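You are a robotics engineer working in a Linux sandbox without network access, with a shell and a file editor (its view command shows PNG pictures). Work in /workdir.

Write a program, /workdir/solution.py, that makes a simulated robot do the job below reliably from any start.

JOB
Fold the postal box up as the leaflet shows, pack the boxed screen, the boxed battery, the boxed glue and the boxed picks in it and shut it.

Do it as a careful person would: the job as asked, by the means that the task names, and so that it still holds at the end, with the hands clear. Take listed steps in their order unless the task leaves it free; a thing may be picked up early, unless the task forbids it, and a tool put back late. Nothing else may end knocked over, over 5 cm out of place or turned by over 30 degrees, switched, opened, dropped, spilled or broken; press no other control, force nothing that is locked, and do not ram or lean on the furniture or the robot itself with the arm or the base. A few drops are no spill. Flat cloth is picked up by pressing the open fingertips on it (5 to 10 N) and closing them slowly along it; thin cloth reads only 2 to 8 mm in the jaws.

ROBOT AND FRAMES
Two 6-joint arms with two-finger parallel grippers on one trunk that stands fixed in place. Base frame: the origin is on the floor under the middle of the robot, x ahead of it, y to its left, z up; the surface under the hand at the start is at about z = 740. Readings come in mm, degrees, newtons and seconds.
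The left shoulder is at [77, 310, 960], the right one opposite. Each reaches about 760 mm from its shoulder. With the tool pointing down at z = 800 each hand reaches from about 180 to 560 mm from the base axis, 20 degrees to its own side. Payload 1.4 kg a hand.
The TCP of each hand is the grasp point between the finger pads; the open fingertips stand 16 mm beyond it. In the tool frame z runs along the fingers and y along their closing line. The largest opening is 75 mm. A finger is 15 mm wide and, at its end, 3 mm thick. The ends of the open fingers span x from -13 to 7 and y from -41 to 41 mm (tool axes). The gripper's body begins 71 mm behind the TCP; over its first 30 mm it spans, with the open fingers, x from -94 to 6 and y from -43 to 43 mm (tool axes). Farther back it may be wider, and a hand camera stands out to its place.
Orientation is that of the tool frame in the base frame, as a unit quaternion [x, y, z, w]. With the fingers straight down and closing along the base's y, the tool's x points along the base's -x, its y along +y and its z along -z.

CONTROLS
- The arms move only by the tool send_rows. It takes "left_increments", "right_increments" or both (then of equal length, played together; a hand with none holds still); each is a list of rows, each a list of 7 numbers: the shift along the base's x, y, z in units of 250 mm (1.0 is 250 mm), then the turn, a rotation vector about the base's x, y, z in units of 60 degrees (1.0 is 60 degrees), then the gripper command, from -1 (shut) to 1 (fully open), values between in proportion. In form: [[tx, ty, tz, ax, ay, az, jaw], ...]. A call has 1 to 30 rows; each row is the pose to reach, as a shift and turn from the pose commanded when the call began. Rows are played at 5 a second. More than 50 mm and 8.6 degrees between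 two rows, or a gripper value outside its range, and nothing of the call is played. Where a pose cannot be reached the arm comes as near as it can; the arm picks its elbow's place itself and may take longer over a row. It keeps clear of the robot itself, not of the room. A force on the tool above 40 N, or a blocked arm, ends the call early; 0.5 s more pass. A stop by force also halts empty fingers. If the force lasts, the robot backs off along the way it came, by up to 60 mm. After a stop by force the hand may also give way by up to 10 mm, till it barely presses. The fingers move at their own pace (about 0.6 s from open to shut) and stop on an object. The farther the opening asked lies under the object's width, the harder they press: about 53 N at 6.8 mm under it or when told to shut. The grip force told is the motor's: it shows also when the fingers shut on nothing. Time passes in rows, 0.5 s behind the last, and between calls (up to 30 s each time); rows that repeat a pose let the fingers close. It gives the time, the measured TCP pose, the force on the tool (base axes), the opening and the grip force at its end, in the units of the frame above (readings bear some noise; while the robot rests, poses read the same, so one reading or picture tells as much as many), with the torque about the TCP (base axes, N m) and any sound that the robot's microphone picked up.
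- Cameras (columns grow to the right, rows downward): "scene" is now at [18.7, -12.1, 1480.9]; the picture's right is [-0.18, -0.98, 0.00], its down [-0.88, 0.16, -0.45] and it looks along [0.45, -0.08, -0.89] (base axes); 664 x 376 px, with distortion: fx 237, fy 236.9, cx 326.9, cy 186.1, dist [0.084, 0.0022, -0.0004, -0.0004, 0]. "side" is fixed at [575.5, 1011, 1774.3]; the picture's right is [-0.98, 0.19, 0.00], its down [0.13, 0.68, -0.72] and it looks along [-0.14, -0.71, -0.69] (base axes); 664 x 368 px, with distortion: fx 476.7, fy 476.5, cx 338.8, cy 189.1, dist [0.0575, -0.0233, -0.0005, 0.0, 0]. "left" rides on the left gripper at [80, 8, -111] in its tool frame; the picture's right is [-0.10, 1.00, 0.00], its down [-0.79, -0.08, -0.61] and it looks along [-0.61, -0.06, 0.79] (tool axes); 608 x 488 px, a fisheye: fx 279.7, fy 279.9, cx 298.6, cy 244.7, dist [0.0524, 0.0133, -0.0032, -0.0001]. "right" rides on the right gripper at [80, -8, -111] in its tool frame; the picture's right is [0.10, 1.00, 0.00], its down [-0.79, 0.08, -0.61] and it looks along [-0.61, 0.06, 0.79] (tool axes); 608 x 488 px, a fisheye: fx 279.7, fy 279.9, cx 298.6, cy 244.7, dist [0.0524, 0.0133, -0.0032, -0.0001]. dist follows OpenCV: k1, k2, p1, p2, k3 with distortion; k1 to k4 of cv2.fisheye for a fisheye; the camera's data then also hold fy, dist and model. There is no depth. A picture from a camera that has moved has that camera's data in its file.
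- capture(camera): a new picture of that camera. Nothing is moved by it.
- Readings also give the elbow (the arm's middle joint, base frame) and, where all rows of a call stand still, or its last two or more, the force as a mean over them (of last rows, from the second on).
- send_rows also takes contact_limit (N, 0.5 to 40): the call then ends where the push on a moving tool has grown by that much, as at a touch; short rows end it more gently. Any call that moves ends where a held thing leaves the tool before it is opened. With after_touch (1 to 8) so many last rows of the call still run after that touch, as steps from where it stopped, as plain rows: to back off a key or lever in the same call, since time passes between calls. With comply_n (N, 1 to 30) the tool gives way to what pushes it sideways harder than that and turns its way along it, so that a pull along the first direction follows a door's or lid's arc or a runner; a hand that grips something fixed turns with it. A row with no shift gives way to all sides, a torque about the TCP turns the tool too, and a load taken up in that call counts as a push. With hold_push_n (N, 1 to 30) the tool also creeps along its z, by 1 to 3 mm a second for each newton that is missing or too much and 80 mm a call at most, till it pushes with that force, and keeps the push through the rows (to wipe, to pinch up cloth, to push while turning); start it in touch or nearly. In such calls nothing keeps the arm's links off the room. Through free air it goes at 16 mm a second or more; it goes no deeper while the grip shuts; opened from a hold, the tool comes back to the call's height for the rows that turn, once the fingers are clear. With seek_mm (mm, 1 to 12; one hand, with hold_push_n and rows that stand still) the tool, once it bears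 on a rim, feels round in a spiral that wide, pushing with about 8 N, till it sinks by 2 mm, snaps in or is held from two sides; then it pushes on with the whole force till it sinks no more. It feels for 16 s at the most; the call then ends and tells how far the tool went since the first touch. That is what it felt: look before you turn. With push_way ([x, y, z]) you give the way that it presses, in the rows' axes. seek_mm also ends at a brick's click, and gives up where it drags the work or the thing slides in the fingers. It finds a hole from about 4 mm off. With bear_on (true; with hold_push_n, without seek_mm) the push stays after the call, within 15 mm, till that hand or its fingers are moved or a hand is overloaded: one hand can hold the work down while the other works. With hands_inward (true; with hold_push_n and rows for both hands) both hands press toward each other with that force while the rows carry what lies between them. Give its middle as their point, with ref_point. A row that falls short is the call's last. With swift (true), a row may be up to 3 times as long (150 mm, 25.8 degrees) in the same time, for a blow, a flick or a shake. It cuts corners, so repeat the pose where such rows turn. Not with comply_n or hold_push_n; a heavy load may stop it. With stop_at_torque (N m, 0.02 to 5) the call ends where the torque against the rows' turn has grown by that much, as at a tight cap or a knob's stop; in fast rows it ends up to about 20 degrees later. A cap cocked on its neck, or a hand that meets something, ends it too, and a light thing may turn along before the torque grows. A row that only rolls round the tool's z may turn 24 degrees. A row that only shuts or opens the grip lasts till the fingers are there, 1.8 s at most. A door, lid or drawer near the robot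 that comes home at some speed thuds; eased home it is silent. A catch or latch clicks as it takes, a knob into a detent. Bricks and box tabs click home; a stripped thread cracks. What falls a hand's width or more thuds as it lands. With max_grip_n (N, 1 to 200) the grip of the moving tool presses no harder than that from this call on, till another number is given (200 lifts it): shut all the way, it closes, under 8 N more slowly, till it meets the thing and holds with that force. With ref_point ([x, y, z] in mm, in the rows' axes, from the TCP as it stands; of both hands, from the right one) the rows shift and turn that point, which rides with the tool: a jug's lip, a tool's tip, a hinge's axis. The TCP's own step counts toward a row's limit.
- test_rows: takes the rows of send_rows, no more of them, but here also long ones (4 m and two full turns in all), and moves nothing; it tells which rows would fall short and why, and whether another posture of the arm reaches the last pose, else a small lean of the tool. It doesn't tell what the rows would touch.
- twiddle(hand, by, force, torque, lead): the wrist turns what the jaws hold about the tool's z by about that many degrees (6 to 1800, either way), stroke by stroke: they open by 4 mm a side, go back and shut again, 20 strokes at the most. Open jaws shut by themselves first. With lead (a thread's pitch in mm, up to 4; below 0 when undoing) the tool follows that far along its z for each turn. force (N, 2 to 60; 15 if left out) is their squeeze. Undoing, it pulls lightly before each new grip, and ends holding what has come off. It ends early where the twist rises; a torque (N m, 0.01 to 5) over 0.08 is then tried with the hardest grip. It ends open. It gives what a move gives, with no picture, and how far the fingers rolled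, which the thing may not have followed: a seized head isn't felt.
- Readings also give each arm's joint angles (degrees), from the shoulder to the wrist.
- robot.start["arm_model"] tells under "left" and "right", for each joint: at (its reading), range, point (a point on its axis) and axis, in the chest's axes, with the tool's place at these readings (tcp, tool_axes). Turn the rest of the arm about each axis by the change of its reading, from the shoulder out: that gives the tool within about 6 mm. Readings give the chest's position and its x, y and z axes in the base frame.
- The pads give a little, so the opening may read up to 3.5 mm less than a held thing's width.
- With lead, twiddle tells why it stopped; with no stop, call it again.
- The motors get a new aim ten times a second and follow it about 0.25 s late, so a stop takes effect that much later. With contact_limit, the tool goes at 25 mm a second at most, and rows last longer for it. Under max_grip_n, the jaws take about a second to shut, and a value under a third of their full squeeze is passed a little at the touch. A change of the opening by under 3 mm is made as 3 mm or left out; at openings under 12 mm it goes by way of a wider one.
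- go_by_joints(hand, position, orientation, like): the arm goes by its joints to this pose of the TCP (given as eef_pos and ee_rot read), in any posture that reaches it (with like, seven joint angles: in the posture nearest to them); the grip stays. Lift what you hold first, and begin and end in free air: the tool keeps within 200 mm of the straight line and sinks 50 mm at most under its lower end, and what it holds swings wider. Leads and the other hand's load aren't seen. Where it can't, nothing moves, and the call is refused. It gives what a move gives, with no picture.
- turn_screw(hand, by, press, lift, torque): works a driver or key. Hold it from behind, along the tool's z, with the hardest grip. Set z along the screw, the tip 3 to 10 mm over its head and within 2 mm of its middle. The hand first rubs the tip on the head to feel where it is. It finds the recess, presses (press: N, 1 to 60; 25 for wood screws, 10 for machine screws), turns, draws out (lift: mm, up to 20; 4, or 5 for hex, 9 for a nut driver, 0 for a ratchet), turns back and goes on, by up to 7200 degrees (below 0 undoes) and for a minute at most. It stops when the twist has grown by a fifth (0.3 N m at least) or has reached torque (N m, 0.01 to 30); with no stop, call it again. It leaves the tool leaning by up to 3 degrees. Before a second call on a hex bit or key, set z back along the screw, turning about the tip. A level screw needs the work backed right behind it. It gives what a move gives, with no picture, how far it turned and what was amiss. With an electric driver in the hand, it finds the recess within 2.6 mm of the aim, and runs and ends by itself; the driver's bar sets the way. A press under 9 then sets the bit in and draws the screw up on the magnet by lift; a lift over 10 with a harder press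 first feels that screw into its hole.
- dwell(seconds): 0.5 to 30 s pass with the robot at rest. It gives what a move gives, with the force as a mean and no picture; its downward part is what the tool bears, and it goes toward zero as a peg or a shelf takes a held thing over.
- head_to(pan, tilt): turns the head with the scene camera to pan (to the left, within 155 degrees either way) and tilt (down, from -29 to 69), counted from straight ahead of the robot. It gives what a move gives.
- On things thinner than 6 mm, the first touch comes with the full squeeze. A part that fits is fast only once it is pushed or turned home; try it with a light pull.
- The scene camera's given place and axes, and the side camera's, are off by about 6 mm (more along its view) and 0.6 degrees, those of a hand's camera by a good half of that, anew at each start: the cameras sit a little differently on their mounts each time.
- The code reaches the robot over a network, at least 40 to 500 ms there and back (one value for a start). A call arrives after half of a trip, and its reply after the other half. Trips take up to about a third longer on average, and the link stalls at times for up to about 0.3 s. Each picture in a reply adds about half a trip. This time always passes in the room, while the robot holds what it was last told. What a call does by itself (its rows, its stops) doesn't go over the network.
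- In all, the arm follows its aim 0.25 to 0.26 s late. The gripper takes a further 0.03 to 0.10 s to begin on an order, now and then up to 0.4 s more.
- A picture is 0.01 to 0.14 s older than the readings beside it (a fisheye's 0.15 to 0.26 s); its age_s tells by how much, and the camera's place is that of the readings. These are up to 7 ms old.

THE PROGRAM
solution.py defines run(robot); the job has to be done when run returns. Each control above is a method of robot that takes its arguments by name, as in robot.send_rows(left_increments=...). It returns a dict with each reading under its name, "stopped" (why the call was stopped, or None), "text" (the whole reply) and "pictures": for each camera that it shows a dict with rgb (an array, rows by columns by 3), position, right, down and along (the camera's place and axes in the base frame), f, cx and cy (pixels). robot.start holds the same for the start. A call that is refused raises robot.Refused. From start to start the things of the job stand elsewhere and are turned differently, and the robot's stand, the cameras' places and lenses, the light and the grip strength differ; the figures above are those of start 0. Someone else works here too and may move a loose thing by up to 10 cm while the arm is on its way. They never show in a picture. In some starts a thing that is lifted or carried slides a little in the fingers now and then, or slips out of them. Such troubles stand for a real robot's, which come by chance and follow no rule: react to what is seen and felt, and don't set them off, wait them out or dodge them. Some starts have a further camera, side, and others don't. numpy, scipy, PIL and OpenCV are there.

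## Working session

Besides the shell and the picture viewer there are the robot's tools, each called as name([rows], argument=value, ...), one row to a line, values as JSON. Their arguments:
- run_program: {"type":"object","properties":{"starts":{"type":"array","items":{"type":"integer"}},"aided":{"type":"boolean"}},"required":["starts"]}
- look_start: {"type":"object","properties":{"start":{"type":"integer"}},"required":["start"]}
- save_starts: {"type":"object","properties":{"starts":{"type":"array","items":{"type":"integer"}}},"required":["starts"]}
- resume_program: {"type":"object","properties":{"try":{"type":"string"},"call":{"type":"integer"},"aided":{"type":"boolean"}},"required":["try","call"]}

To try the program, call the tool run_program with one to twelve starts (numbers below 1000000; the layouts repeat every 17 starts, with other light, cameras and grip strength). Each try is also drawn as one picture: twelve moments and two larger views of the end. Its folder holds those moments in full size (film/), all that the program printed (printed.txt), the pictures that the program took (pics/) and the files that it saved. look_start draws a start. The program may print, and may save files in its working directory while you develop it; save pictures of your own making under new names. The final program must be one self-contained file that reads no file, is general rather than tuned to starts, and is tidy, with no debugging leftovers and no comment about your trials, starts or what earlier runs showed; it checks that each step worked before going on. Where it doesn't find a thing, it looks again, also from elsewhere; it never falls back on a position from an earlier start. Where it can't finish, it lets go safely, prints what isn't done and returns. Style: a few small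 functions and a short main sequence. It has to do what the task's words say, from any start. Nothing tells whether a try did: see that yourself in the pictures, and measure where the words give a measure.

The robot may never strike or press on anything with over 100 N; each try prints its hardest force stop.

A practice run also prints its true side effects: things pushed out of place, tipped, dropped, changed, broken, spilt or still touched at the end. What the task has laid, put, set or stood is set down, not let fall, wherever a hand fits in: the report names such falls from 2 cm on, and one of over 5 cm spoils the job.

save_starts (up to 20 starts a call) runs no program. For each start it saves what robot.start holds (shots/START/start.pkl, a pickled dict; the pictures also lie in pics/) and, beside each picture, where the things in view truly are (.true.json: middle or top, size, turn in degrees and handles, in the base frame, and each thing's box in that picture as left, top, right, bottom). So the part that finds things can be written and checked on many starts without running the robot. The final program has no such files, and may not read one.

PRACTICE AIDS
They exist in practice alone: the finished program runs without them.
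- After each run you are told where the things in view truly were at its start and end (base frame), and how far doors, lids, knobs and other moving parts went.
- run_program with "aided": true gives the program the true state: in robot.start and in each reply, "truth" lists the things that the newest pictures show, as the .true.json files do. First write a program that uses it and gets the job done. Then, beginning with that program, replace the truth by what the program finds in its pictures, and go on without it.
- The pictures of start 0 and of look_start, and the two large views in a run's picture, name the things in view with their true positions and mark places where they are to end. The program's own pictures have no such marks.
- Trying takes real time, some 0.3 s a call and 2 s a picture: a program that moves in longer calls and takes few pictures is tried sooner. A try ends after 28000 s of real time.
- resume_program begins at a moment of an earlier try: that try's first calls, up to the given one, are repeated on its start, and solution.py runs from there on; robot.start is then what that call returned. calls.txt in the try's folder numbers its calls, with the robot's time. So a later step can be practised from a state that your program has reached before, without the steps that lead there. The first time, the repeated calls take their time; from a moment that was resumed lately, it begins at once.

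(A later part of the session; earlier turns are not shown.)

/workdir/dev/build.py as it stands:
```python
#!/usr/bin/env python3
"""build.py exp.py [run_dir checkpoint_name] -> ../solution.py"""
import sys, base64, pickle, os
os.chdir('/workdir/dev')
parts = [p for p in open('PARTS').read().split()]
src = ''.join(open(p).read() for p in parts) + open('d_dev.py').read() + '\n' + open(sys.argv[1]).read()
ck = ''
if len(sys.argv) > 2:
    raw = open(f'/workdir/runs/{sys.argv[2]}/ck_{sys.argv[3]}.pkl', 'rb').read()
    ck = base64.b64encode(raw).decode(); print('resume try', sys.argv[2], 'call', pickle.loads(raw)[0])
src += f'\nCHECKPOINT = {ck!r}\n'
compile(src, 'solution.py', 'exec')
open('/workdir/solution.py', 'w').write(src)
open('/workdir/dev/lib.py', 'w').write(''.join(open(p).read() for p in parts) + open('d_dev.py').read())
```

View /workdir/runs/054_start12/film.png

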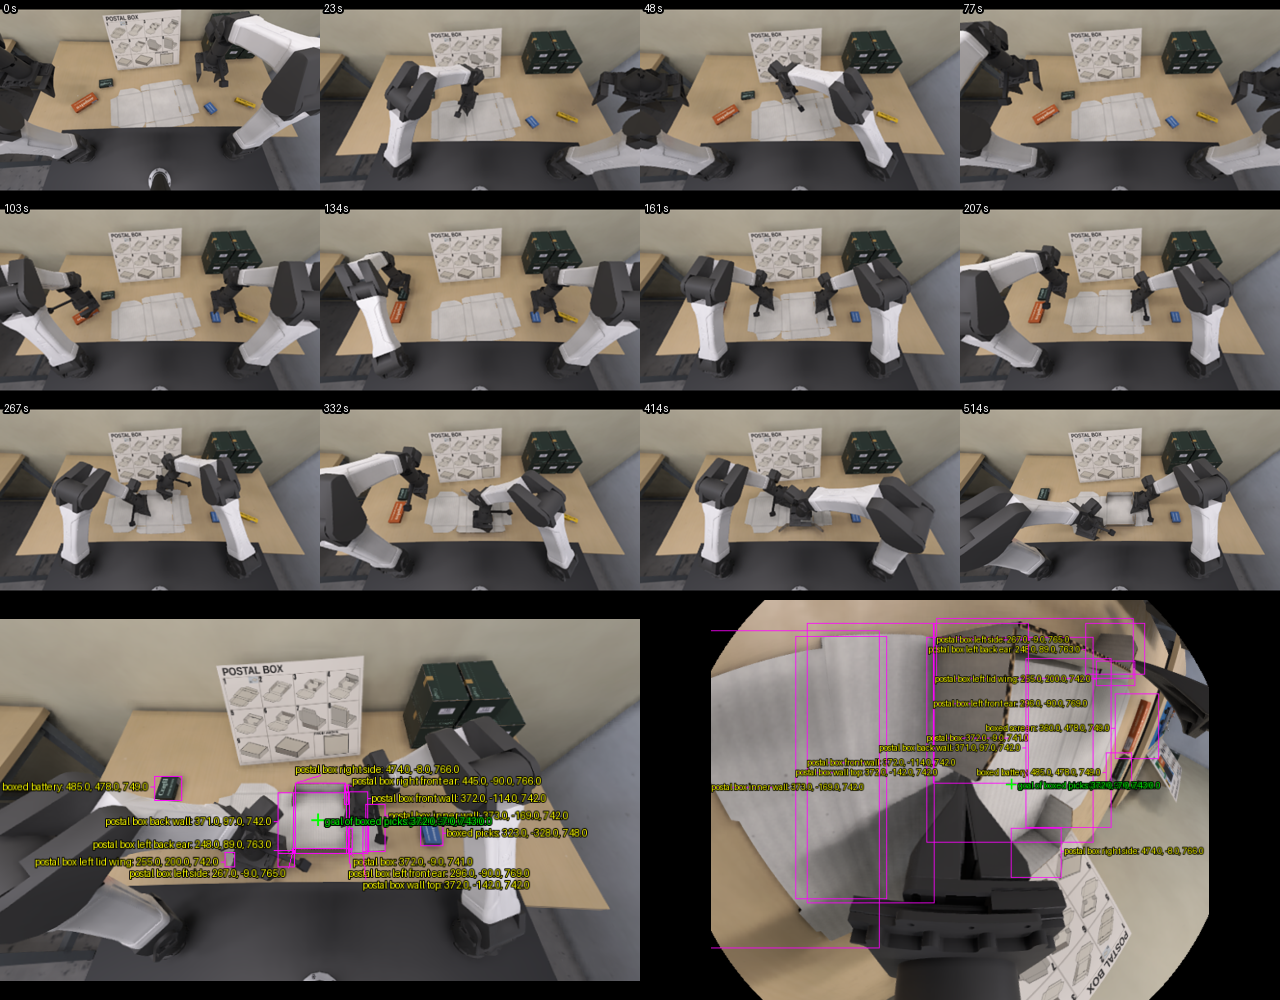

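```bash
cd /workdir/dev && wc -l p_*.py full.py build.py && cat p_kin.py p_arm.py
```

```text
  257 p_arm.py
  183 p_blank.py
  133 p_box.py
   70 p_item.py
  385 p_job.py
  101 p_kin.py
  236 p_pack.py
   36 p_see.py
   29 full.py
   14 build.py
 1444 total
import collections
import copy
import functools
import itertools
import re

import numpy as np
import cv2
from scipy.optimize import least_squares
from scipy.spatial.transform import Rotation

# ---------------------------------------------------------------- geometry

X, Y, Z = np.eye(3)
DOWN = np.diag([-1.0, 1.0, -1.0])
HANDS = ('left', 'right')
TABLE = 740.0


def vec(*a):
    return np.array(a, float)


def unit(v):
    return v / np.linalg.norm(v)


def sin(a):
    return np.sin(np.radians(a))


def cos(a):
    return np.cos(np.radians(a))


def angle(y, x):
    return np.degrees(np.arctan2(y, x))


def wrap(a):
    return (a + 180) % 360 - 180


def rot(v):
    """Rotation matrix of a rotation vector in degrees."""
    return cv2.Rodrigues(np.radians(np.asarray(v, float)))[0]


def rotvec(R):
    return Rotation.from_matrix(R).as_rotvec(degrees=True)


class Chain:
    """Forward and inverse kinematics of one arm, from the robot's own arm model."""
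    JOINTS = [0, 1, 3, 4, 5, 6]
    HOME = vec(0, 0, 90, 90, 90, 0)

    def __init__(self, start, hand):
        m = start['arm_model'][hand]
        C, o = np.array(start['chest axes']).T, np.array(start['chest position'])
        self.at = np.array(m['at'])[self.JOINTS]
        self.limits = np.array(m['range'])[self.JOINTS]
        self.points = np.array(m['point'])[self.JOINTS] @ C.T + o
        self.axes = np.array([unit(C @ m['axis'][j]) for j in self.JOINTS])
        self.tcp = C @ m['tcp'] + o
        self.tool = rot(rotvec(C @ np.array(m['tool_axes']).T))
        self.tcp, self.tool, self.points, self.axes = self.forward(self.HOME)
        self.at = self.HOME

    def forward(self, q):
        R, t, points, axes = np.eye(3), np.zeros(3), [], []
        for a, c, d in zip(self.axes, self.points, q - self.at):
            points.append(R @ c + t)
            axes.append(R @ a)
            Q = rot(a * d)
            t, R = t + R @ (c - Q @ c), R @ Q
        return R @ self.tcp + t, R @ self.tool, np.array(points), np.array(axes)

    def inverse(self, p, R):
        """Joint angles of the elbow-up posture, or None out of reach."""
        base, shoulder, elbow, wrist, bend = self.points[:5]
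        knot = vec(wrist[0], wrist[1], bend[2])
        w = p + R @ self.tool.T @ (knot - self.tcp) - base
        azimuth = angle(w[1], w[0])
        R = rot(-Z * azimuth) @ R
        pitch = angle(-R[2, 2], R[0, 2])
        side = np.degrees(np.arcsin(np.clip(R[1, 2], -1, 1)))
        rest = (rot(Y * (pitch - 90)) @ rot(X * side) @ DOWN).T @ R
        link = wrist[2] - bend[2]
        r = np.hypot(w[0], w[1]) - link * cos(pitch) - (shoulder - base)[0]
        z = w[2] + link * sin(pitch) - (shoulder - base)[2]
        upper, fore = (elbow - shoulder)[2], np.hypot(*(wrist - elbow)[[0, 2]])
        c = (r * r + z * z - upper ** 2 - fore ** 2) / (2 * upper * fore)
        if abs(c) > 0.985:
            return None
        knee = np.degrees(np.arccos(c))
        lift = angle(r, z) - angle(fore * sin(knee), upper + fore * c)
        knee += angle(*(wrist - elbow)[[2, 0]])
        signs = np.sign([self.axes[0, 2], 1, 1, 1, self.axes[4, 0], -self.axes[5, 2]])
        turn = vec(azimuth, lift, knee - 90, pitch - lift - knee, side, angle(rest[1, 0], rest[0, 0]))
        return self.HOME + signs * turn


# ---------------------------------------------------------------- the arms

TIP = vec(0, 0, 16)
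WRIST = vec(-44, 0, -166.3)


class Halt(Exception):
    """The job can't go on."""


class Slipped(Halt):
    """What the hand held is gone."""


class Arm:
    """One arm. Its poses are those of the fingertips, with the arm's estimated errors taken out."""
    # joint zeros (6), give under the arm's weight (4), camera shift (3) and turn (3), base shift (3) and tilt (2)
    PRIOR = np.r_[np.zeros(6), 0.05, 0.05, 0.5, 0.5, np.zeros(11)]
    SPREAD = np.r_[[2.0] * 6, 0.02, 0.02, 0.15, 0.15, [3.0] * 3, [0.35] * 3, [6.0] * 3, 1, 1]
    STIFFNESS = vec(200, 320, 250, 15, 15, 10)

    def __init__(self, start, hand):
        self.hand, self.side = hand, 1 if hand == 'left' else -1
        self.chain = Chain(start, hand)
        self.errors = self.PRIOR.copy()
        self.opening = 75.0
        self.read(start)
        self.aim, self.adrift = self.motors, False

    def read(self, reply):
        h = self.hand
        self.motors = np.array(reply[h + '_eef_pos']), Rotation.from_quat(reply[h + '_ee_rot']).as_matrix()
        self.joints = np.array(reply[h + '_joint angles'])[Chain.JOINTS]
        self.force = np.array(reply[h + '_contact_force'])
        self.width = reply[h + '_width']

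    def weight_torques(self, q):
        p, R, points, axes = self.chain.forward(q)
        wrist = p + R @ WRIST
        masses = [(1, (points[1] + points[2]) / 2, 1.4), (2, (points[2] + points[3]) / 2, 1.0),
                  (3, (points[3] + wrist) / 2, 0.45), (4, wrist + 20 * R[:, 2], 0.4), (5, wrist + 80 * R[:, 2], 0.7)]
        lever = [sum(m * (c - points[j]) for k, c, m in masses if k >= j) for j in range(6)]
        return (np.cross(lever, -0.00981 * Z) * axes).sum(1)

    def joint_errors(self, q, errors):
        return errors[:6] + np.r_[0, errors[6:10], 0] * self.weight_torques(q)

    def mounting(self, errors):
        """How the arm's base truly stands: a turn and a shift."""
        T, base = rot([errors[19], errors[20], 0]), self.chain.points[0]
        return T, base - T @ base + errors[16:19]

    def true_pose(self, motors, q, errors=None):
        errors = self.errors if errors is None else errors
        p0, R0 = self.chain.forward(q)[:2]
        p1, R1 = self.chain.forward(q + self.joint_errors(q, errors))[:2]
        R, (T, t) = R1 @ R0.T @ motors[1], self.mounting(errors)
        return T @ (motors[0] + p1 - p0 + R @ TIP) + t, T @ R

    @property
    def pose(self):
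        return self.true_pose(self.motors, self.joints)

    @property
    def goal(self):
        """The pose last asked for."""
        q = self.chain.inverse(*self.aim)
        return self.true_pose(self.aim, self.joints if q is None else q)

    def joints_for(self, p, R):
        T, t = self.mounting(self.errors)
        q = self.chain.inverse(T.T @ (p - R @ TIP - t), T.T @ R)
        return None if q is None else q - self.joint_errors(q, self.errors)

    def margin(self, p, R):
        """Degrees that the pose leaves to the nearest joint limit or a straight elbow; negative if out of reach."""
        q, (low, high) = self.joints_for(p, R), self.chain.limits.T
        return -99.0 if q is None else min(*(q - low), *(high - q), 0.35 * (q[2] - 22))

    def bearing(self, p):
        return angle(*(p - self.chain.points[0])[1::-1])

    def eased(self, p, R):
        """The turn R, leaned away from the arm's base as little as it takes to leave the joints some room."""
        axis = unit(np.cross(p - self.chain.points[0], Z))
        return max((rot(axis * lean) @ R for lean in range(0, 58, 3)), key=lambda Q: min(self.margin(p, Q), 7))

    def motor_pose(self, p, R):
        if self.margin(p, R) < 0.3:
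            raise Halt(f'the {self.hand} hand cannot reach {np.round(p)}')
        return self.chain.forward(self.joints_for(p, R))[:2]

    def pressing(self, p, R, force, at=None):
        """The pose to ask for so that the soft joints press with a force at a pose."""
        at = p if at is None else at
        q = self.chain.inverse(*self.motor_pose(p, R))
        points, axes = self.chain.forward(q)[2:]
        give = np.degrees(1 / self.STIFFNESS) + np.r_[0, self.errors[6:10], 0]
        q = q + give * (np.cross((at - points) / 1000, force) * axes).sum(1)
        return self.true_pose(self.chain.forward(q)[:2], q)

    def rows(self, poses):
        rows, (p0, R0) = [], self.aim
        for p, R, opening in poses:
            p, R = self.motor_pose(p, R)
            rows.append([float(v) for v in np.r_[(p - p0) / 250, rotvec(R @ R0.T) / 60, np.clip(opening / 37.5 - 1, -1, 1)]])
        return rows


def blend(a, b, t):
    return a[0] + (b[0] - a[0]) * t, rot(rotvec(b[1] @ a[1].T) * t) @ a[1]


def spaced(ways, step):
    """The arms' ways in even steps that keep pace with each other."""
    tracks = {arm: [] for arm in ways}
    at = {arm: (*arm.goal, arm.opening) for arm in ways}
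    for k in range(max(map(len, ways.values()))):
        to = {arm: (*way[min(k, len(way) - 1)], at[arm][2]) for arm, way in ways.items()}
        turns = {a: np.linalg.norm(rotvec(to[a][1] @ at[a][1].T)) for a in ways}
        n = max(max(np.linalg.norm(to[a][0] - at[a][0]) / step, turns[a] / min(7.5, step)) for a in ways)
        for t in np.linspace(0, 1, max(1, int(np.ceil(n))) + 1)[1:]:
            for arm in ways:
                tracks[arm].append((*blend(at[arm], to[arm], t), at[arm][2] + (to[arm][2] - at[arm][2]) * t))
        at = to
    return tracks


class Rig:
    """Both arms and the cameras."""

    def __init__(self, robot):
        self.robot = robot
        self.left, self.right = self.arms = [Arm(robot.start, h) for h in HANDS]
        self.scene_errors, self.clicks = np.zeros(6), 0

    def take(self, reply):
        self.clicks += str(reply.get('heard')).count('click')
        for arm in self.arms:
            arm.read(reply)
        return reply

    def move(self, ways, step=35.0, rest=0, carrying=False, **options):
        """Lead each arm in ways through its list of (place, turn[, opening]); return why it stopped early, if so."""
        while True:
            goals = {arm: [arm.goal] for arm in self.arms}
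            tracks = {arm: t + t[-1:] * rest for arm, t in spaced(ways, step).items()}
            total = len(tracks[next(iter(ways))])
            size = int(np.ceil(total / np.ceil(total / 30)))
            for k in range(0, total, size):
                stopped = self.play({arm: t[k:k + size] for arm, t in tracks.items()}, options)
                if stopped:
                    break
            if not stopped or carrying or 'left the tool' not in stopped:
                return stopped
            row = min(k + int(re.search(r'\d+', stopped)[0]), total - 1)
            ways, rest = goals | {arm: t[row:] for arm, t in tracks.items()}, 0

    def follow(self, ways, **options):
        stopped = self.move(ways, **options)
        if stopped:
            raise (Slipped if 'left the tool' in stopped else Halt)(stopped)

    def travel(self, arm, to, height=110, exact=True, **options):
        """Up from where the hand is, across and down to a pose; the hand turns the way its joints allow."""
        ends = [(vec(p[0], p[1], max(p[2], TABLE + height)), R) for p, R in (arm.pose, to[:2])]
        first, last = ((p, arm.eased(p, R)) for p, R in ends)
        q = [arm.chain.inverse(*arm.motor_pose(*pose)) for pose in (first, last)]
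        between = [(blend(first, last, t)[0], arm.chain.forward(q[0] + (q[1] - q[0]) * t)[1]) for t in (1 / 3, 2 / 3)]
        across = [(p, arm.eased(p, R)) for p, R in between] if np.abs(q[1] - q[0]).max() > 50 else []
        way = [(*first, arm.opening), *across, (*last, *to[2:])]
        self.follow({arm: way + [to] * exact}, **options)

    def play(self, tracks, options):
        rows = {arm.hand + '_increments': arm.rows(t) for arm, t in tracks.items()}
        reply = self.take(self.robot.send_rows(**rows, **options))
        short = any('out of reach' in key for key in reply)
        for arm in self.arms:
            if arm in tracks:
                arm.opening = tracks[arm][-1][2]
            if reply['stopped'] or short:
                arm.aim, arm.adrift = arm.motors, True
            elif arm in tracks:
                arm.aim = arm.motor_pose(*tracks[arm][-1][:2])
        if short:
            raise Halt('an arm is in the way of the robot itself')
        return reply['stopped']

    def anchor(self, arm):
        """After a stop the pose that the robot holds as commanded is only roughly known: set it anew, in free air."""
        if arm.adrift:
            p, R = arm.aim
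            self.take(self.robot.go_by_joints(hand=arm.hand, position=p.tolist(), like=np.insert(arm.joints, 2, 0).tolist(),
                                              orientation=Rotation.from_matrix(R).as_quat().tolist()))
            arm.adrift = False

    def look(self, arm=None):
        name = arm.hand if arm else 'scene'
        return View(self.robot.capture(camera=name)['pictures'][name], self, arm)


# ---------------------------------------------------------------- the cameras

class View:
    """A picture with its camera's place."""

    def __init__(self, picture, rig, arm):
        self.data, self.rgb, self.arm = picture, picture['rgb'], arm
        self.given = np.array(picture['position']), np.array([picture[k] for k in ('right', 'down', 'along')]).T
        if arm:
            self.motors, self.joints, self.width = arm.motors, arm.joints, arm.width
        self.place, self.axes = self.camera(arm.errors if arm else rig.scene_errors)

    def camera(self, errors):
        place, axes = self.given
        if not self.arm:
            return place + errors[:3], rot(errors[3:]) @ axes
        p0, R0 = self.motors
        p, R = self.arm.true_pose(self.motors, self.joints, errors)
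        return p + R @ (R0.T @ (place - p0) - TIP + errors[10:13]), R @ rot(errors[13:16]) @ R0.T @ axes

    def project(self, points, camera=None):
        place, axes = camera or (self.place, self.axes)
        x, y, z = np.moveaxis((points - place) @ axes, -1, 0)
        c, k = self.data, self.data['dist']
        if c['model'] == 'fisheye':
            r = np.hypot(x, y) + 1e-9
            t = np.arctan2(r, z)
            s = t * np.polyval([k[3], k[2], k[1], k[0], 1], t * t) / r
            u, v = x * s, y * s
        else:
            x, y = x / z, y / z
            r2 = x * x + y * y
            s = np.polyval([k[4], k[1], k[0], 1], r2)
            u = x * s + 2 * k[2] * x * y + k[3] * (r2 + 2 * x * x)
            v = y * s + 2 * k[3] * x * y + k[2] * (r2 + 2 * y * y)
        return np.stack([c['cx'] + c['f'] * u, c['cy'] + c['fy'] * v], -1)

    def blue(self):
        """The blue channel, in which card stands out most, with the robot's dark hands blanked out."""
        rgb = self.rgb.astype(np.float32)
        blue = cv2.GaussianBlur(rgb[..., 2], (0, 0), 0.7)
        light = cv2.GaussianBlur(rgb.max(2), (0, 0), 1.5)
        dark = cv2.morphologyEx((light < 0.42 * np.percentile(light, 90)).astype(np.uint8), cv2.MORPH_OPEN, np.ones((7, 7)))
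        blue[cv2.dilate(dark, np.ones((9, 9))) > 0] = np.nan
        return blue

    def sample(self, image, points):
        uv = self.project(points).astype(np.float32)
        return cv2.remap(image, uv[..., 0], uv[..., 1], cv2.INTER_LINEAR)

    def from_above(self, x, y, z):
        """The picture laid onto the level plane z, with rows along x and columns along y."""
        return self.sample(self.rgb, np.stack(np.broadcast_arrays(x[:, None], y[None], z), -1)).astype(np.float32)
```

```bash
cd /workdir/dev && cat p_blank.py p_box.py p_see.py
```

```text
# ---------------------------------------------------------------- finding the blank

CARD = 3.0
# half of the flat blank's outline in its own frame: x across, y toward the lid, origin in the floor's middle
OUTLINE = np.array([
    (0, -182.5), (37, -182.5), (37, -185.5), (69, -185.5), (69, -182.5), (96, -182.5), (99.2, -129), (101, -129),
    (103, -138), (138, -138), (147.7, -119), (148.2, -79), (150, -79), (150, 78), (148.2, 78), (148.2, 115.5),
    (138.4, 134), (103, 134), (99, 135.5), (110, 140), (120.7, 150.2), (130, 164.5), (138.1, 182), (138.1, 262),
    (99, 276.8), (97, 283), (93.6, 283), (81.3, 324), (0, 324)])


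def placed(points, spot):
    """Points of the box's frame in the base frame; spot is the floor's x, y and turn."""
    return points @ rot(Z * spot[2]).T + vec(spot[0], spot[1], TABLE)


def outline_samples(step=6.0):
    points, normals = [], []
    for a, b in zip(OUTLINE, OUTLINE[1:]):
        length = np.linalg.norm(b - a)
        t = (b - a) / length
        for d in np.arange(3, length - 2.9, step) if length > 10 else []:
            for s in (1, -1):
                points.append([s * (a[0] + t[0] * d), a[1] + t[1] * d, CARD])
                normals.append([s * t[1], -t[0], 0])
    return np.array(points), np.array(normals)


def card_map(rgb, wood):
    """1 where the picture is bright and bluer than the table, 0 on the table."""
    rgb = rgb + 1
    tint = np.log(rgb[..., 2] / rgb[..., 0]) - np.log(wood[2] / wood[0])
    return np.clip((tint - 0.1) / 0.15, 0, 1) * (rgb[..., 2] > wood[2])


def search_blank(view):
    """The blank's rough spot and how well it matches."""
    res = 4.0
    x, y = np.arange(-60, 900, res), np.arange(-640, 640, res)
    top = view.from_above(x, y, TABLE + CARD)
    near = top[(x > 300) & (x < 600)].reshape(-1, 3) + 1
    warmth = near[:, 0] / near[:, 2] * (near[:, 1] > np.median(near[:, 1]) * 0.7)
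    wood = np.median(near[warmth > np.percentile(warmth, 60)], 0)
    card = card_map(top, wood).astype(np.float32)
    shape = np.vstack([OUTLINE, OUTLINE[::-1] * [-1, 1]]) - [0, 70]
    best = (-1, None)
    for turn in range(0, 360, 4):
        inside = np.zeros((151, 151), np.uint8)
        corners = shape @ rot(Z * turn)[:2, :2].T / res + 75
        cv2.fillPoly(inside, [np.round(corners[:, ::-1]).astype(np.int32)], 1)
        rim = cv2.dilate(inside, np.ones((9, 9))) - inside
        score = cv2.matchTemplate(card, (inside / inside.sum() - rim / rim.sum()).astype(np.float32), cv2.TM_CCORR)
        i, j = np.unravel_index(score.argmax(), score.shape)
        if score[i, j] > best[0]:
            best = score[i, j], vec(x[i + 75] + 70 * sin(turn), y[j + 75] - 70 * cos(turn), wrap(turn))
    return best


def edge_profiles(view, points, normals, tangents, reach, camera=None):
    """The drop in brightness along a line across each edge: the lines' pixels, their ways and the drops."""
    uv = view.project(points, camera)
    along = view.project(points + tangents, camera) - uv
    n = along[:, ::-1] * [-1, 1] / np.linalg.norm(along, axis=1)[:, None]
    n *= np.sign(((view.project(points + normals, camera) - uv) * n).sum(1))[:, None]
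    line = (uv[:, None] + np.arange(-reach - 1, reach + 1.01, 0.5)[:, None] * n[:, None]).astype(np.float32)
    profile = cv2.remap(view.blue, line[..., 0], line[..., 1], cv2.INTER_LINEAR, borderValue=np.nan)
    return line[:, 1:-1], n, (profile[:, :-2] - profile[:, 2:]) / (profile[:, 1:-1] + 30)


def find_edges(*where):
    """Where the card's bright face ends near each outline point: the points found, their pixels and normals."""
    line, n, drop = edge_profiles(*where)
    drop = np.nan_to_num(drop)
    i, k = np.arange(len(n)), drop[:, 1:-1].argmax(1) + 1
    a, b, c = drop[i, k - 1], drop[i, k], drop[i, k + 1]
    ok = (b > 0.03) & (a > 0) & (c > 0) & (b >= a) & (b >= c)
    shift = 0.25 * (a - c) / np.minimum(a - 2 * b + c, -1e-9)
    return ok, (line[i, k] + shift[:, None] * n)[ok], n[ok]


def match_outline(view, spot, reaches):
    """Fit the camera's place to the flat blank at spot; return the outline points seen, their pixels and normals."""
    points, normals = outline_samples()
    world, facing, x = placed(points, spot), normals @ rot(Z * spot[2]).T, np.zeros(6)
    camera = lambda x: (view.place + x[:3], rot(x[3:]) @ view.axes)
    for reach in reaches:
        ok, uv, n = find_edges(view, world, facing, np.cross(facing, Z), reach, camera(x))
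        miss = lambda x: ((view.project(world[ok], camera(x)) - uv) * n).sum(1)
        x = least_squares(lambda x: np.r_[miss(x), x[:3] / 30, x[3:] / 6], x, loss='cauchy', f_scale=reach / 5).x
    good = np.abs(miss(x)) < 1.0
    return points[ok][good], uv[good], n[good]


def fit_spot(view, spot):
    points, uv, n = match_outline(view, spot, (6, 4, 3, 2))
    return least_squares(lambda s: ((view.project(placed(points, s)) - uv) * n).sum(1), spot).x


def find_fingertips(views):
    """Pixels of the two fingertips in pictures that one camera took with its fingers open."""
    grey = np.max([v.rgb.astype(np.float32).mean(2) for v in views], 0)
    found = []
    for u0, v0 in ((226, 210), (372, 210)):
        patch = cv2.resize(grey[v0 - 30:v0 + 25, u0 - 28:u0 + 28], None, fx=4, fy=4, interpolation=cv2.INTER_CUBIC)
        labels = cv2.connectedComponents((patch < np.percentile(patch, [4, 55]).mean()).astype(np.uint8))[1]
        v, u = np.nonzero(labels == np.bincount(labels[-1][labels[-1] > 0], minlength=1).argmax())
        found.append((u0 - 28.4 + u[v <= v.min() + 8].mean() / 4, v0 - 30.5 + v.min() / 4))
    return np.array(found)


def calibrate(rig, spot, views):
    """Fit the errors of both arms and of the scene camera, and the blank's spot, to pictures of the blank."""
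    opened = [[v for v in views if v.arm is arm and v.width > 70] for arm in rig.arms]
    tips = [(vs[0], find_fingertips(vs)) for vs in opened]
    x = prior = np.r_[Arm.PRIOR, Arm.PRIOR, np.zeros(6), spot]
    spread = np.r_[Arm.SPREAD, Arm.SPREAD, [7.0] * 3, [0.6] * 3, 30, 30, 10]
    share = {rig.left: slice(0, 21), rig.right: slice(21, 42), None: slice(42, 48)}
    camera = functools.cache(lambda view, errors: view.camera(np.array(errors)))

    def edge_misses(x, view, points, uv, n):
        return ((view.project(placed(points, x[48:]), camera(view, tuple(x[share[view.arm]]))) - uv) * n).sum(1)

    def misses(x):
        out = [(x - prior) / spread]
        out += [edge_misses(x, *s) * w * np.sqrt((10 if s[0].arm else 60) / len(s[1])) for s, w in zip(seen, trust)]
        for v, uv in tips:
            p, R = v.arm.true_pose(v.motors, v.joints, x[share[v.arm]])
            ends = p + np.array([[5.5, -38.8, 0], [5.5, 38.8, 0]]) @ R.T
            out.append((v.project(ends, v.camera(x[share[v.arm]])) - uv).ravel() / 0.7)
        return np.concatenate(out)

    for reaches in ((26, 16, 8, 4, 3), (8, 4, 3), (4, 3)):
        seen = [(v, *match_outline(v, x[48:], reaches if v.arm else (5, 3, 2))) for v in views]
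        seen = [s for s in seen if len(s[1]) > 50]
        trust = np.ones(len(seen))
        for _ in range(3):
            x = least_squares(misses, x, x_scale=spread, max_nfev=4).x
            scatter = np.array([np.sqrt(np.mean(edge_misses(x, *s) ** 2)) for s in seen])
            trust = 1 / np.sqrt(1 + (scatter / 1.5) ** 4)
        rig.left.errors, rig.right.errors, rig.scene_errors = x[:21], x[21:42], x[42:48]
        for v in views:
            v.place, v.axes = v.camera(x[share[v.arm]])
    return x[48:], scatter


def tool(heading, lean=0.0, toward=0.0):
    """Fingers down with the hand's camera looking along heading, then leaned so that they point toward a heading."""
    return rot(lean * vec(sin(toward), -cos(toward), 0)) @ rot(Z * heading) @ DOWN


def parked(arm):
    return vec(270, 470 * arm.side, 990), tool(20 * arm.side)


def survey(rig, arm, spot):
    """Pictures of the blank by one hand's camera from several postures."""
    s, views = arm.side, []
    x = np.clip(spot[0] - 30, 330, 400)
    for dx, y, z, heading, lean, toward, opening in (
            (-80, 230, 900, -50, 10, -50, 75), (0, 60, 850, -130, 30, -40, 75), (60, -60, 840, -140, 15, -60, 75),
            (70, -40, 830, -30, 15, -20, 0), (-30, -60, 820, 40, 20, -90, 0), (-30, 70, 820, -10, 12, 170, 0),
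            (-110, 60, 830, 0, 20, 0, 0), (90, 170, 840, -110, 20, -110, 75)):
        rig.move({arm: [(vec(x + dx, y * s, z), tool(heading * s, lean, toward * s), opening)]}, rest=2)
        views.append(rig.look(arm))
    rig.move({arm: [(vec(300, 300 * s, 950), tool(0)), parked(arm)]})
    return views


def find_blank(rig):
    rig.move({arm: [parked(arm)] for arm in rig.arms})
    rig.take(rig.robot.head_to(pan=0, tilt=60))
    scene = rig.look()
    score, spot = search_blank(scene)
    spot = fit_spot(scene, spot)
    views = [scene] + survey(rig, rig.left, spot) + survey(rig, rig.right, spot)
    rough = spot
    spot, scatter = calibrate(rig, spot, views)
    for arm in rig.arms:
        arm.white = card_tint([v for v in views if v.arm is arm], spot)
    log('blank', f'{score:.2f}', rough, spot, len(scatter), scatter, (rig.left.white * 100).round(), (rig.right.white * 100).round())
    return spot


# ---------------------------------------------------------------- the box

def panels():
    """Each panel's parent, its outward way, its crease's distance from the floor's middle and its outline, lying flat."""
    whole = lambda half: [(-u, v) for u, v in half[::-1]] + half
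    found = {'floor': (None, None, 0, whole([(101.3, -81.3), (101.3, 81.3)])),
             'front': ('floor', -Y, 81.3, whole([(101, -81.3), (101, -129)])),
             'top': ('front', -Y, 129, whole([(99.2, -129), (99, -136)])),
             'inner': ('top', -Y, 136, whole([(99, -136), (96, -182.5)])),
             'back': ('floor', Y, 81.3, whole([(101, 81.3), (101, 130)])),
             'lid': ('back', Y, 130, whole([(97, 130), (97, 283)])),
             'flap': ('lid', Y, 283, whole([(93.6, 283), (81.3, 324)]))}
    for s, name in ((-1, 'near '), (1, 'far ')):
        own = lambda shape: [(s * u, v) for u, v in shape]
        found[name + 'side'] = 'floor', s * X, 101.3, own([(101.3, -79), (150, -79), (150, 78), (101.3, 78)])
        found[name + 'front ear'] = name + 'side', -Y, 79, own([(103, -79), (103, -138), (138, -138), (147.7, -119), (148.2, -79)])
        found[name + 'back ear'] = name + 'side', Y, 78, own([(103, 78), (103, 134), (138.4, 134), (148.2, 115.5), (148.2, 78)])
        found[name + 'wing'] = 'lid', s * X, 97, own([(97, 135.5), (110, 140), (120.7, 150.2), (130, 164.5), (138.1, 182), (138.1, 262), (97, 277.5)])
    return found


def borders(shape):
    """Starts, ends and outward normals of a convex outline's sides."""
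    a = np.c_[shape, np.full(len(shape), CARD / 2)]
    b = np.roll(a, -1, 0)
    n = np.cross(b - a, Z) / np.linalg.norm(b - a, axis=1)[:, None]
    return a, b, n * np.sign(((a - a.mean(0)) * n).sum(1))[:, None]


def rim(name, step=5.0):
    """Points along a flat panel's outline, their outward normals, and whether they lie on a cut edge."""
    points, normals = [], []
    for a, b, n in zip(*BORDERS[name]):
        length = np.linalg.norm(b - a)
        for d in np.arange(3, length - 2.9, step):
            points.append(a + (b - a) * d / length)
            normals.append(n)
    points, normals = np.array(points), np.array(normals)
    joined = [other for other in PANELS if PANELS[other][0] == name or other == PANELS[name][0]]
    return points, normals, ~np.any([covers(other, points + normals) for other in joined], 0)


def covers(name, points):
    a, _, n = BORDERS[name]
    return (points @ n.T <= (a * n).sum(1)).all(1)


PANELS = panels()
BORDERS = {name: borders(PANELS[name][3]) for name in PANELS}
RIMS = {name: rim(name) for name in PANELS}


class Box:
    """Where the box lies and how it is folded. Its frame has u away from the robot, v toward the lid and z up."""

    def __init__(self, spot):
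        self.side = 1 if abs(spot[2]) > 90 else -1
        self.origin = vec(spot[0], spot[1], TABLE)
        self.axes = rot(Z * (spot[2] + 90 * (1 + self.side))) * [1, -self.side, 1]
        self.angles = dict.fromkeys(PANELS, 0.0)

    def at(self, p):
        return self.origin + np.asarray(p, float) @ self.axes.T

    def pose(self, p, R):
        """A hand's pose in the box's frame as one in the base frame."""
        return self.at(p), self.axes @ R * [1, -self.side, 1]

    def local(self, p):
        return (p - self.origin) @ self.axes

    @property
    def turn(self):
        return angle(self.axes[1, 0], self.axes[0, 0])

    def folding(self, name):
        """Turn and shift that take a panel from the flat blank to its place in the box's frame."""
        parent, out, distance, _ = PANELS[name]
        if not parent:
            return np.eye(3), np.zeros(3)
        R, t = self.folding(parent)
        Q, crease = rot(np.cross(out, Z) * self.angles[name]), out * distance + Z * CARD / 2
        return R @ Q, t + R @ (crease - Q @ crease)

    def on(self, name, p):
        R, t = self.folding(name)
        return np.asarray(p, float) @ R.T + t

    def changed(self, shift=(0, 0, 0), turn=(0, 0, 0), angles=()):
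        other = copy.copy(self)
        other.origin, other.axes = self.origin + shift, rot(turn) @ self.axes
        other.angles = {**self.angles, **dict(angles)}
        return other

    def nearest_card(self, eye, points):
        """How far short of each point the line of sight meets card; very negative if it never does."""
        depth = np.full(len(points), -1e6)
        for name in PANELS:
            R, t = self.folding(name)
            e, p = (eye - t) @ R, (points - t) @ R
            s = (CARD / 2 - e[2]) / (p[:, 2] - e[2] + 1e-9)
            hit = covers(name, e + s[:, None] * (p - e)) & (s > 0)
            depth[hit] = np.maximum(depth, (1 - s) * np.linalg.norm(p - e, axis=1))[hit]
        return depth

    def edges(self, eye, names=PANELS):
        """Where a bright face is seen to end: per panel, the flat points, the ways across and the ways along."""
        eye, found = self.local(eye), {}
        for name in names:
            (R, t), (points, normals, cut) = self.folding(name), RIMS[name]
            rays = (eye - t) @ R - points
            rays /= np.linalg.norm(rays, axis=1)[:, None]
            facing = np.sign(rays[:, 2:]) * Z
            face = points + facing * CARD / 2
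            probes = np.vstack([face - 2 * normals, face + 3 * normals, face + 9 * normals]) @ R.T + t
            inside, close, farther = self.nearest_card(eye, probes).reshape(3, -1)
            brown = cut & ((rays * normals).sum(1) > 0.3) & (close < -2)
            on_table = (np.maximum(close, farther) < -1e5) & (np.abs(rays[:, 2]) > 0.2)
            seen = (brown | on_table) & (inside < 1)
            if seen.any():
                found[name] = np.stack([face, np.where(brown[:, None], -facing, normals), np.cross(normals, Z)])[:, seen]
        return found

    def placed(self, edges):
        """Edges in the base frame."""
        parts = [np.empty((3, 0, 3))]
        for name, flat in edges.items():
            R, t = self.folding(name)
            parts.append(flat @ R.T + [[t], [0 * t], [0 * t]])
        points, across, along = np.concatenate(parts, 1) @ self.axes.T
        return self.origin + points, across, along


# ---------------------------------------------------------------- seeing the box

def register(view, box, loose=(), reaches=(12, 7, 4, 3)):
    """Fit the box's pose and its loose creases to a picture; return the box and the share of its edges that fit."""
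    spread = np.r_[8, 8, 1.2, 0.3, 0.3, 3, [12] * len(loose)]
    moved = lambda x: box.changed(x[:3], x[3:6], {name: box.angles[name] + a for name, a in zip(loose, x[6:])})
    x = np.zeros(len(spread))
    for reach in reaches:
        edges = moved(x).edges(view.place)
        ok, uv, n = find_edges(view, *moved(x).placed(edges), reach)
        if ok.sum() < 20:
            return box, 0.0
        miss = lambda x: ((view.project(moved(x).placed(edges)[0][ok]) - uv) * n).sum(1)
        soft = lambda d, scale: np.sign(d) * scale * np.sqrt(np.log1p((d / scale) ** 2))
        x = least_squares(lambda x: np.r_[soft(miss(x), reach / 4) * 0.3, x / spread], x, x_scale=spread, max_nfev=6).x
    in_sight = np.isfinite(edge_profiles(view, *moved(x).placed(edges), 1)[2]).all(1)
    return moved(x), (np.abs(miss(x)) < 1.5).sum() / max(in_sight.sum(), 40)


def measure(view, box, name, low, high, step=2.0):
    """The angle of one crease at which the edges that it carries show best, and how well they show."""
    carried = {name}
    for other in PANELS:
        if PANELS[other][0] in carried:
            carried.add(other)
    angles, scores = np.arange(low, high + 0.1, step), []
    for a in angles:
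        bent = box.changed(angles={name: a})
        edges = bent.edges(view.place, sorted(carried))
        drop = edge_profiles(view, *bent.placed(edges), 1)[2] if edges else np.empty((0, 1))
        drop = drop[np.isfinite(drop).all(1)].max(1)
        scores.append(np.clip(drop / 0.1, 0, 1).sum() / (len(drop) + 8))
    scores = cv2.GaussianBlur(np.array(scores)[None], (3, 1), 0.5)[0]
    return angles[scores.argmax()], scores.max()
```

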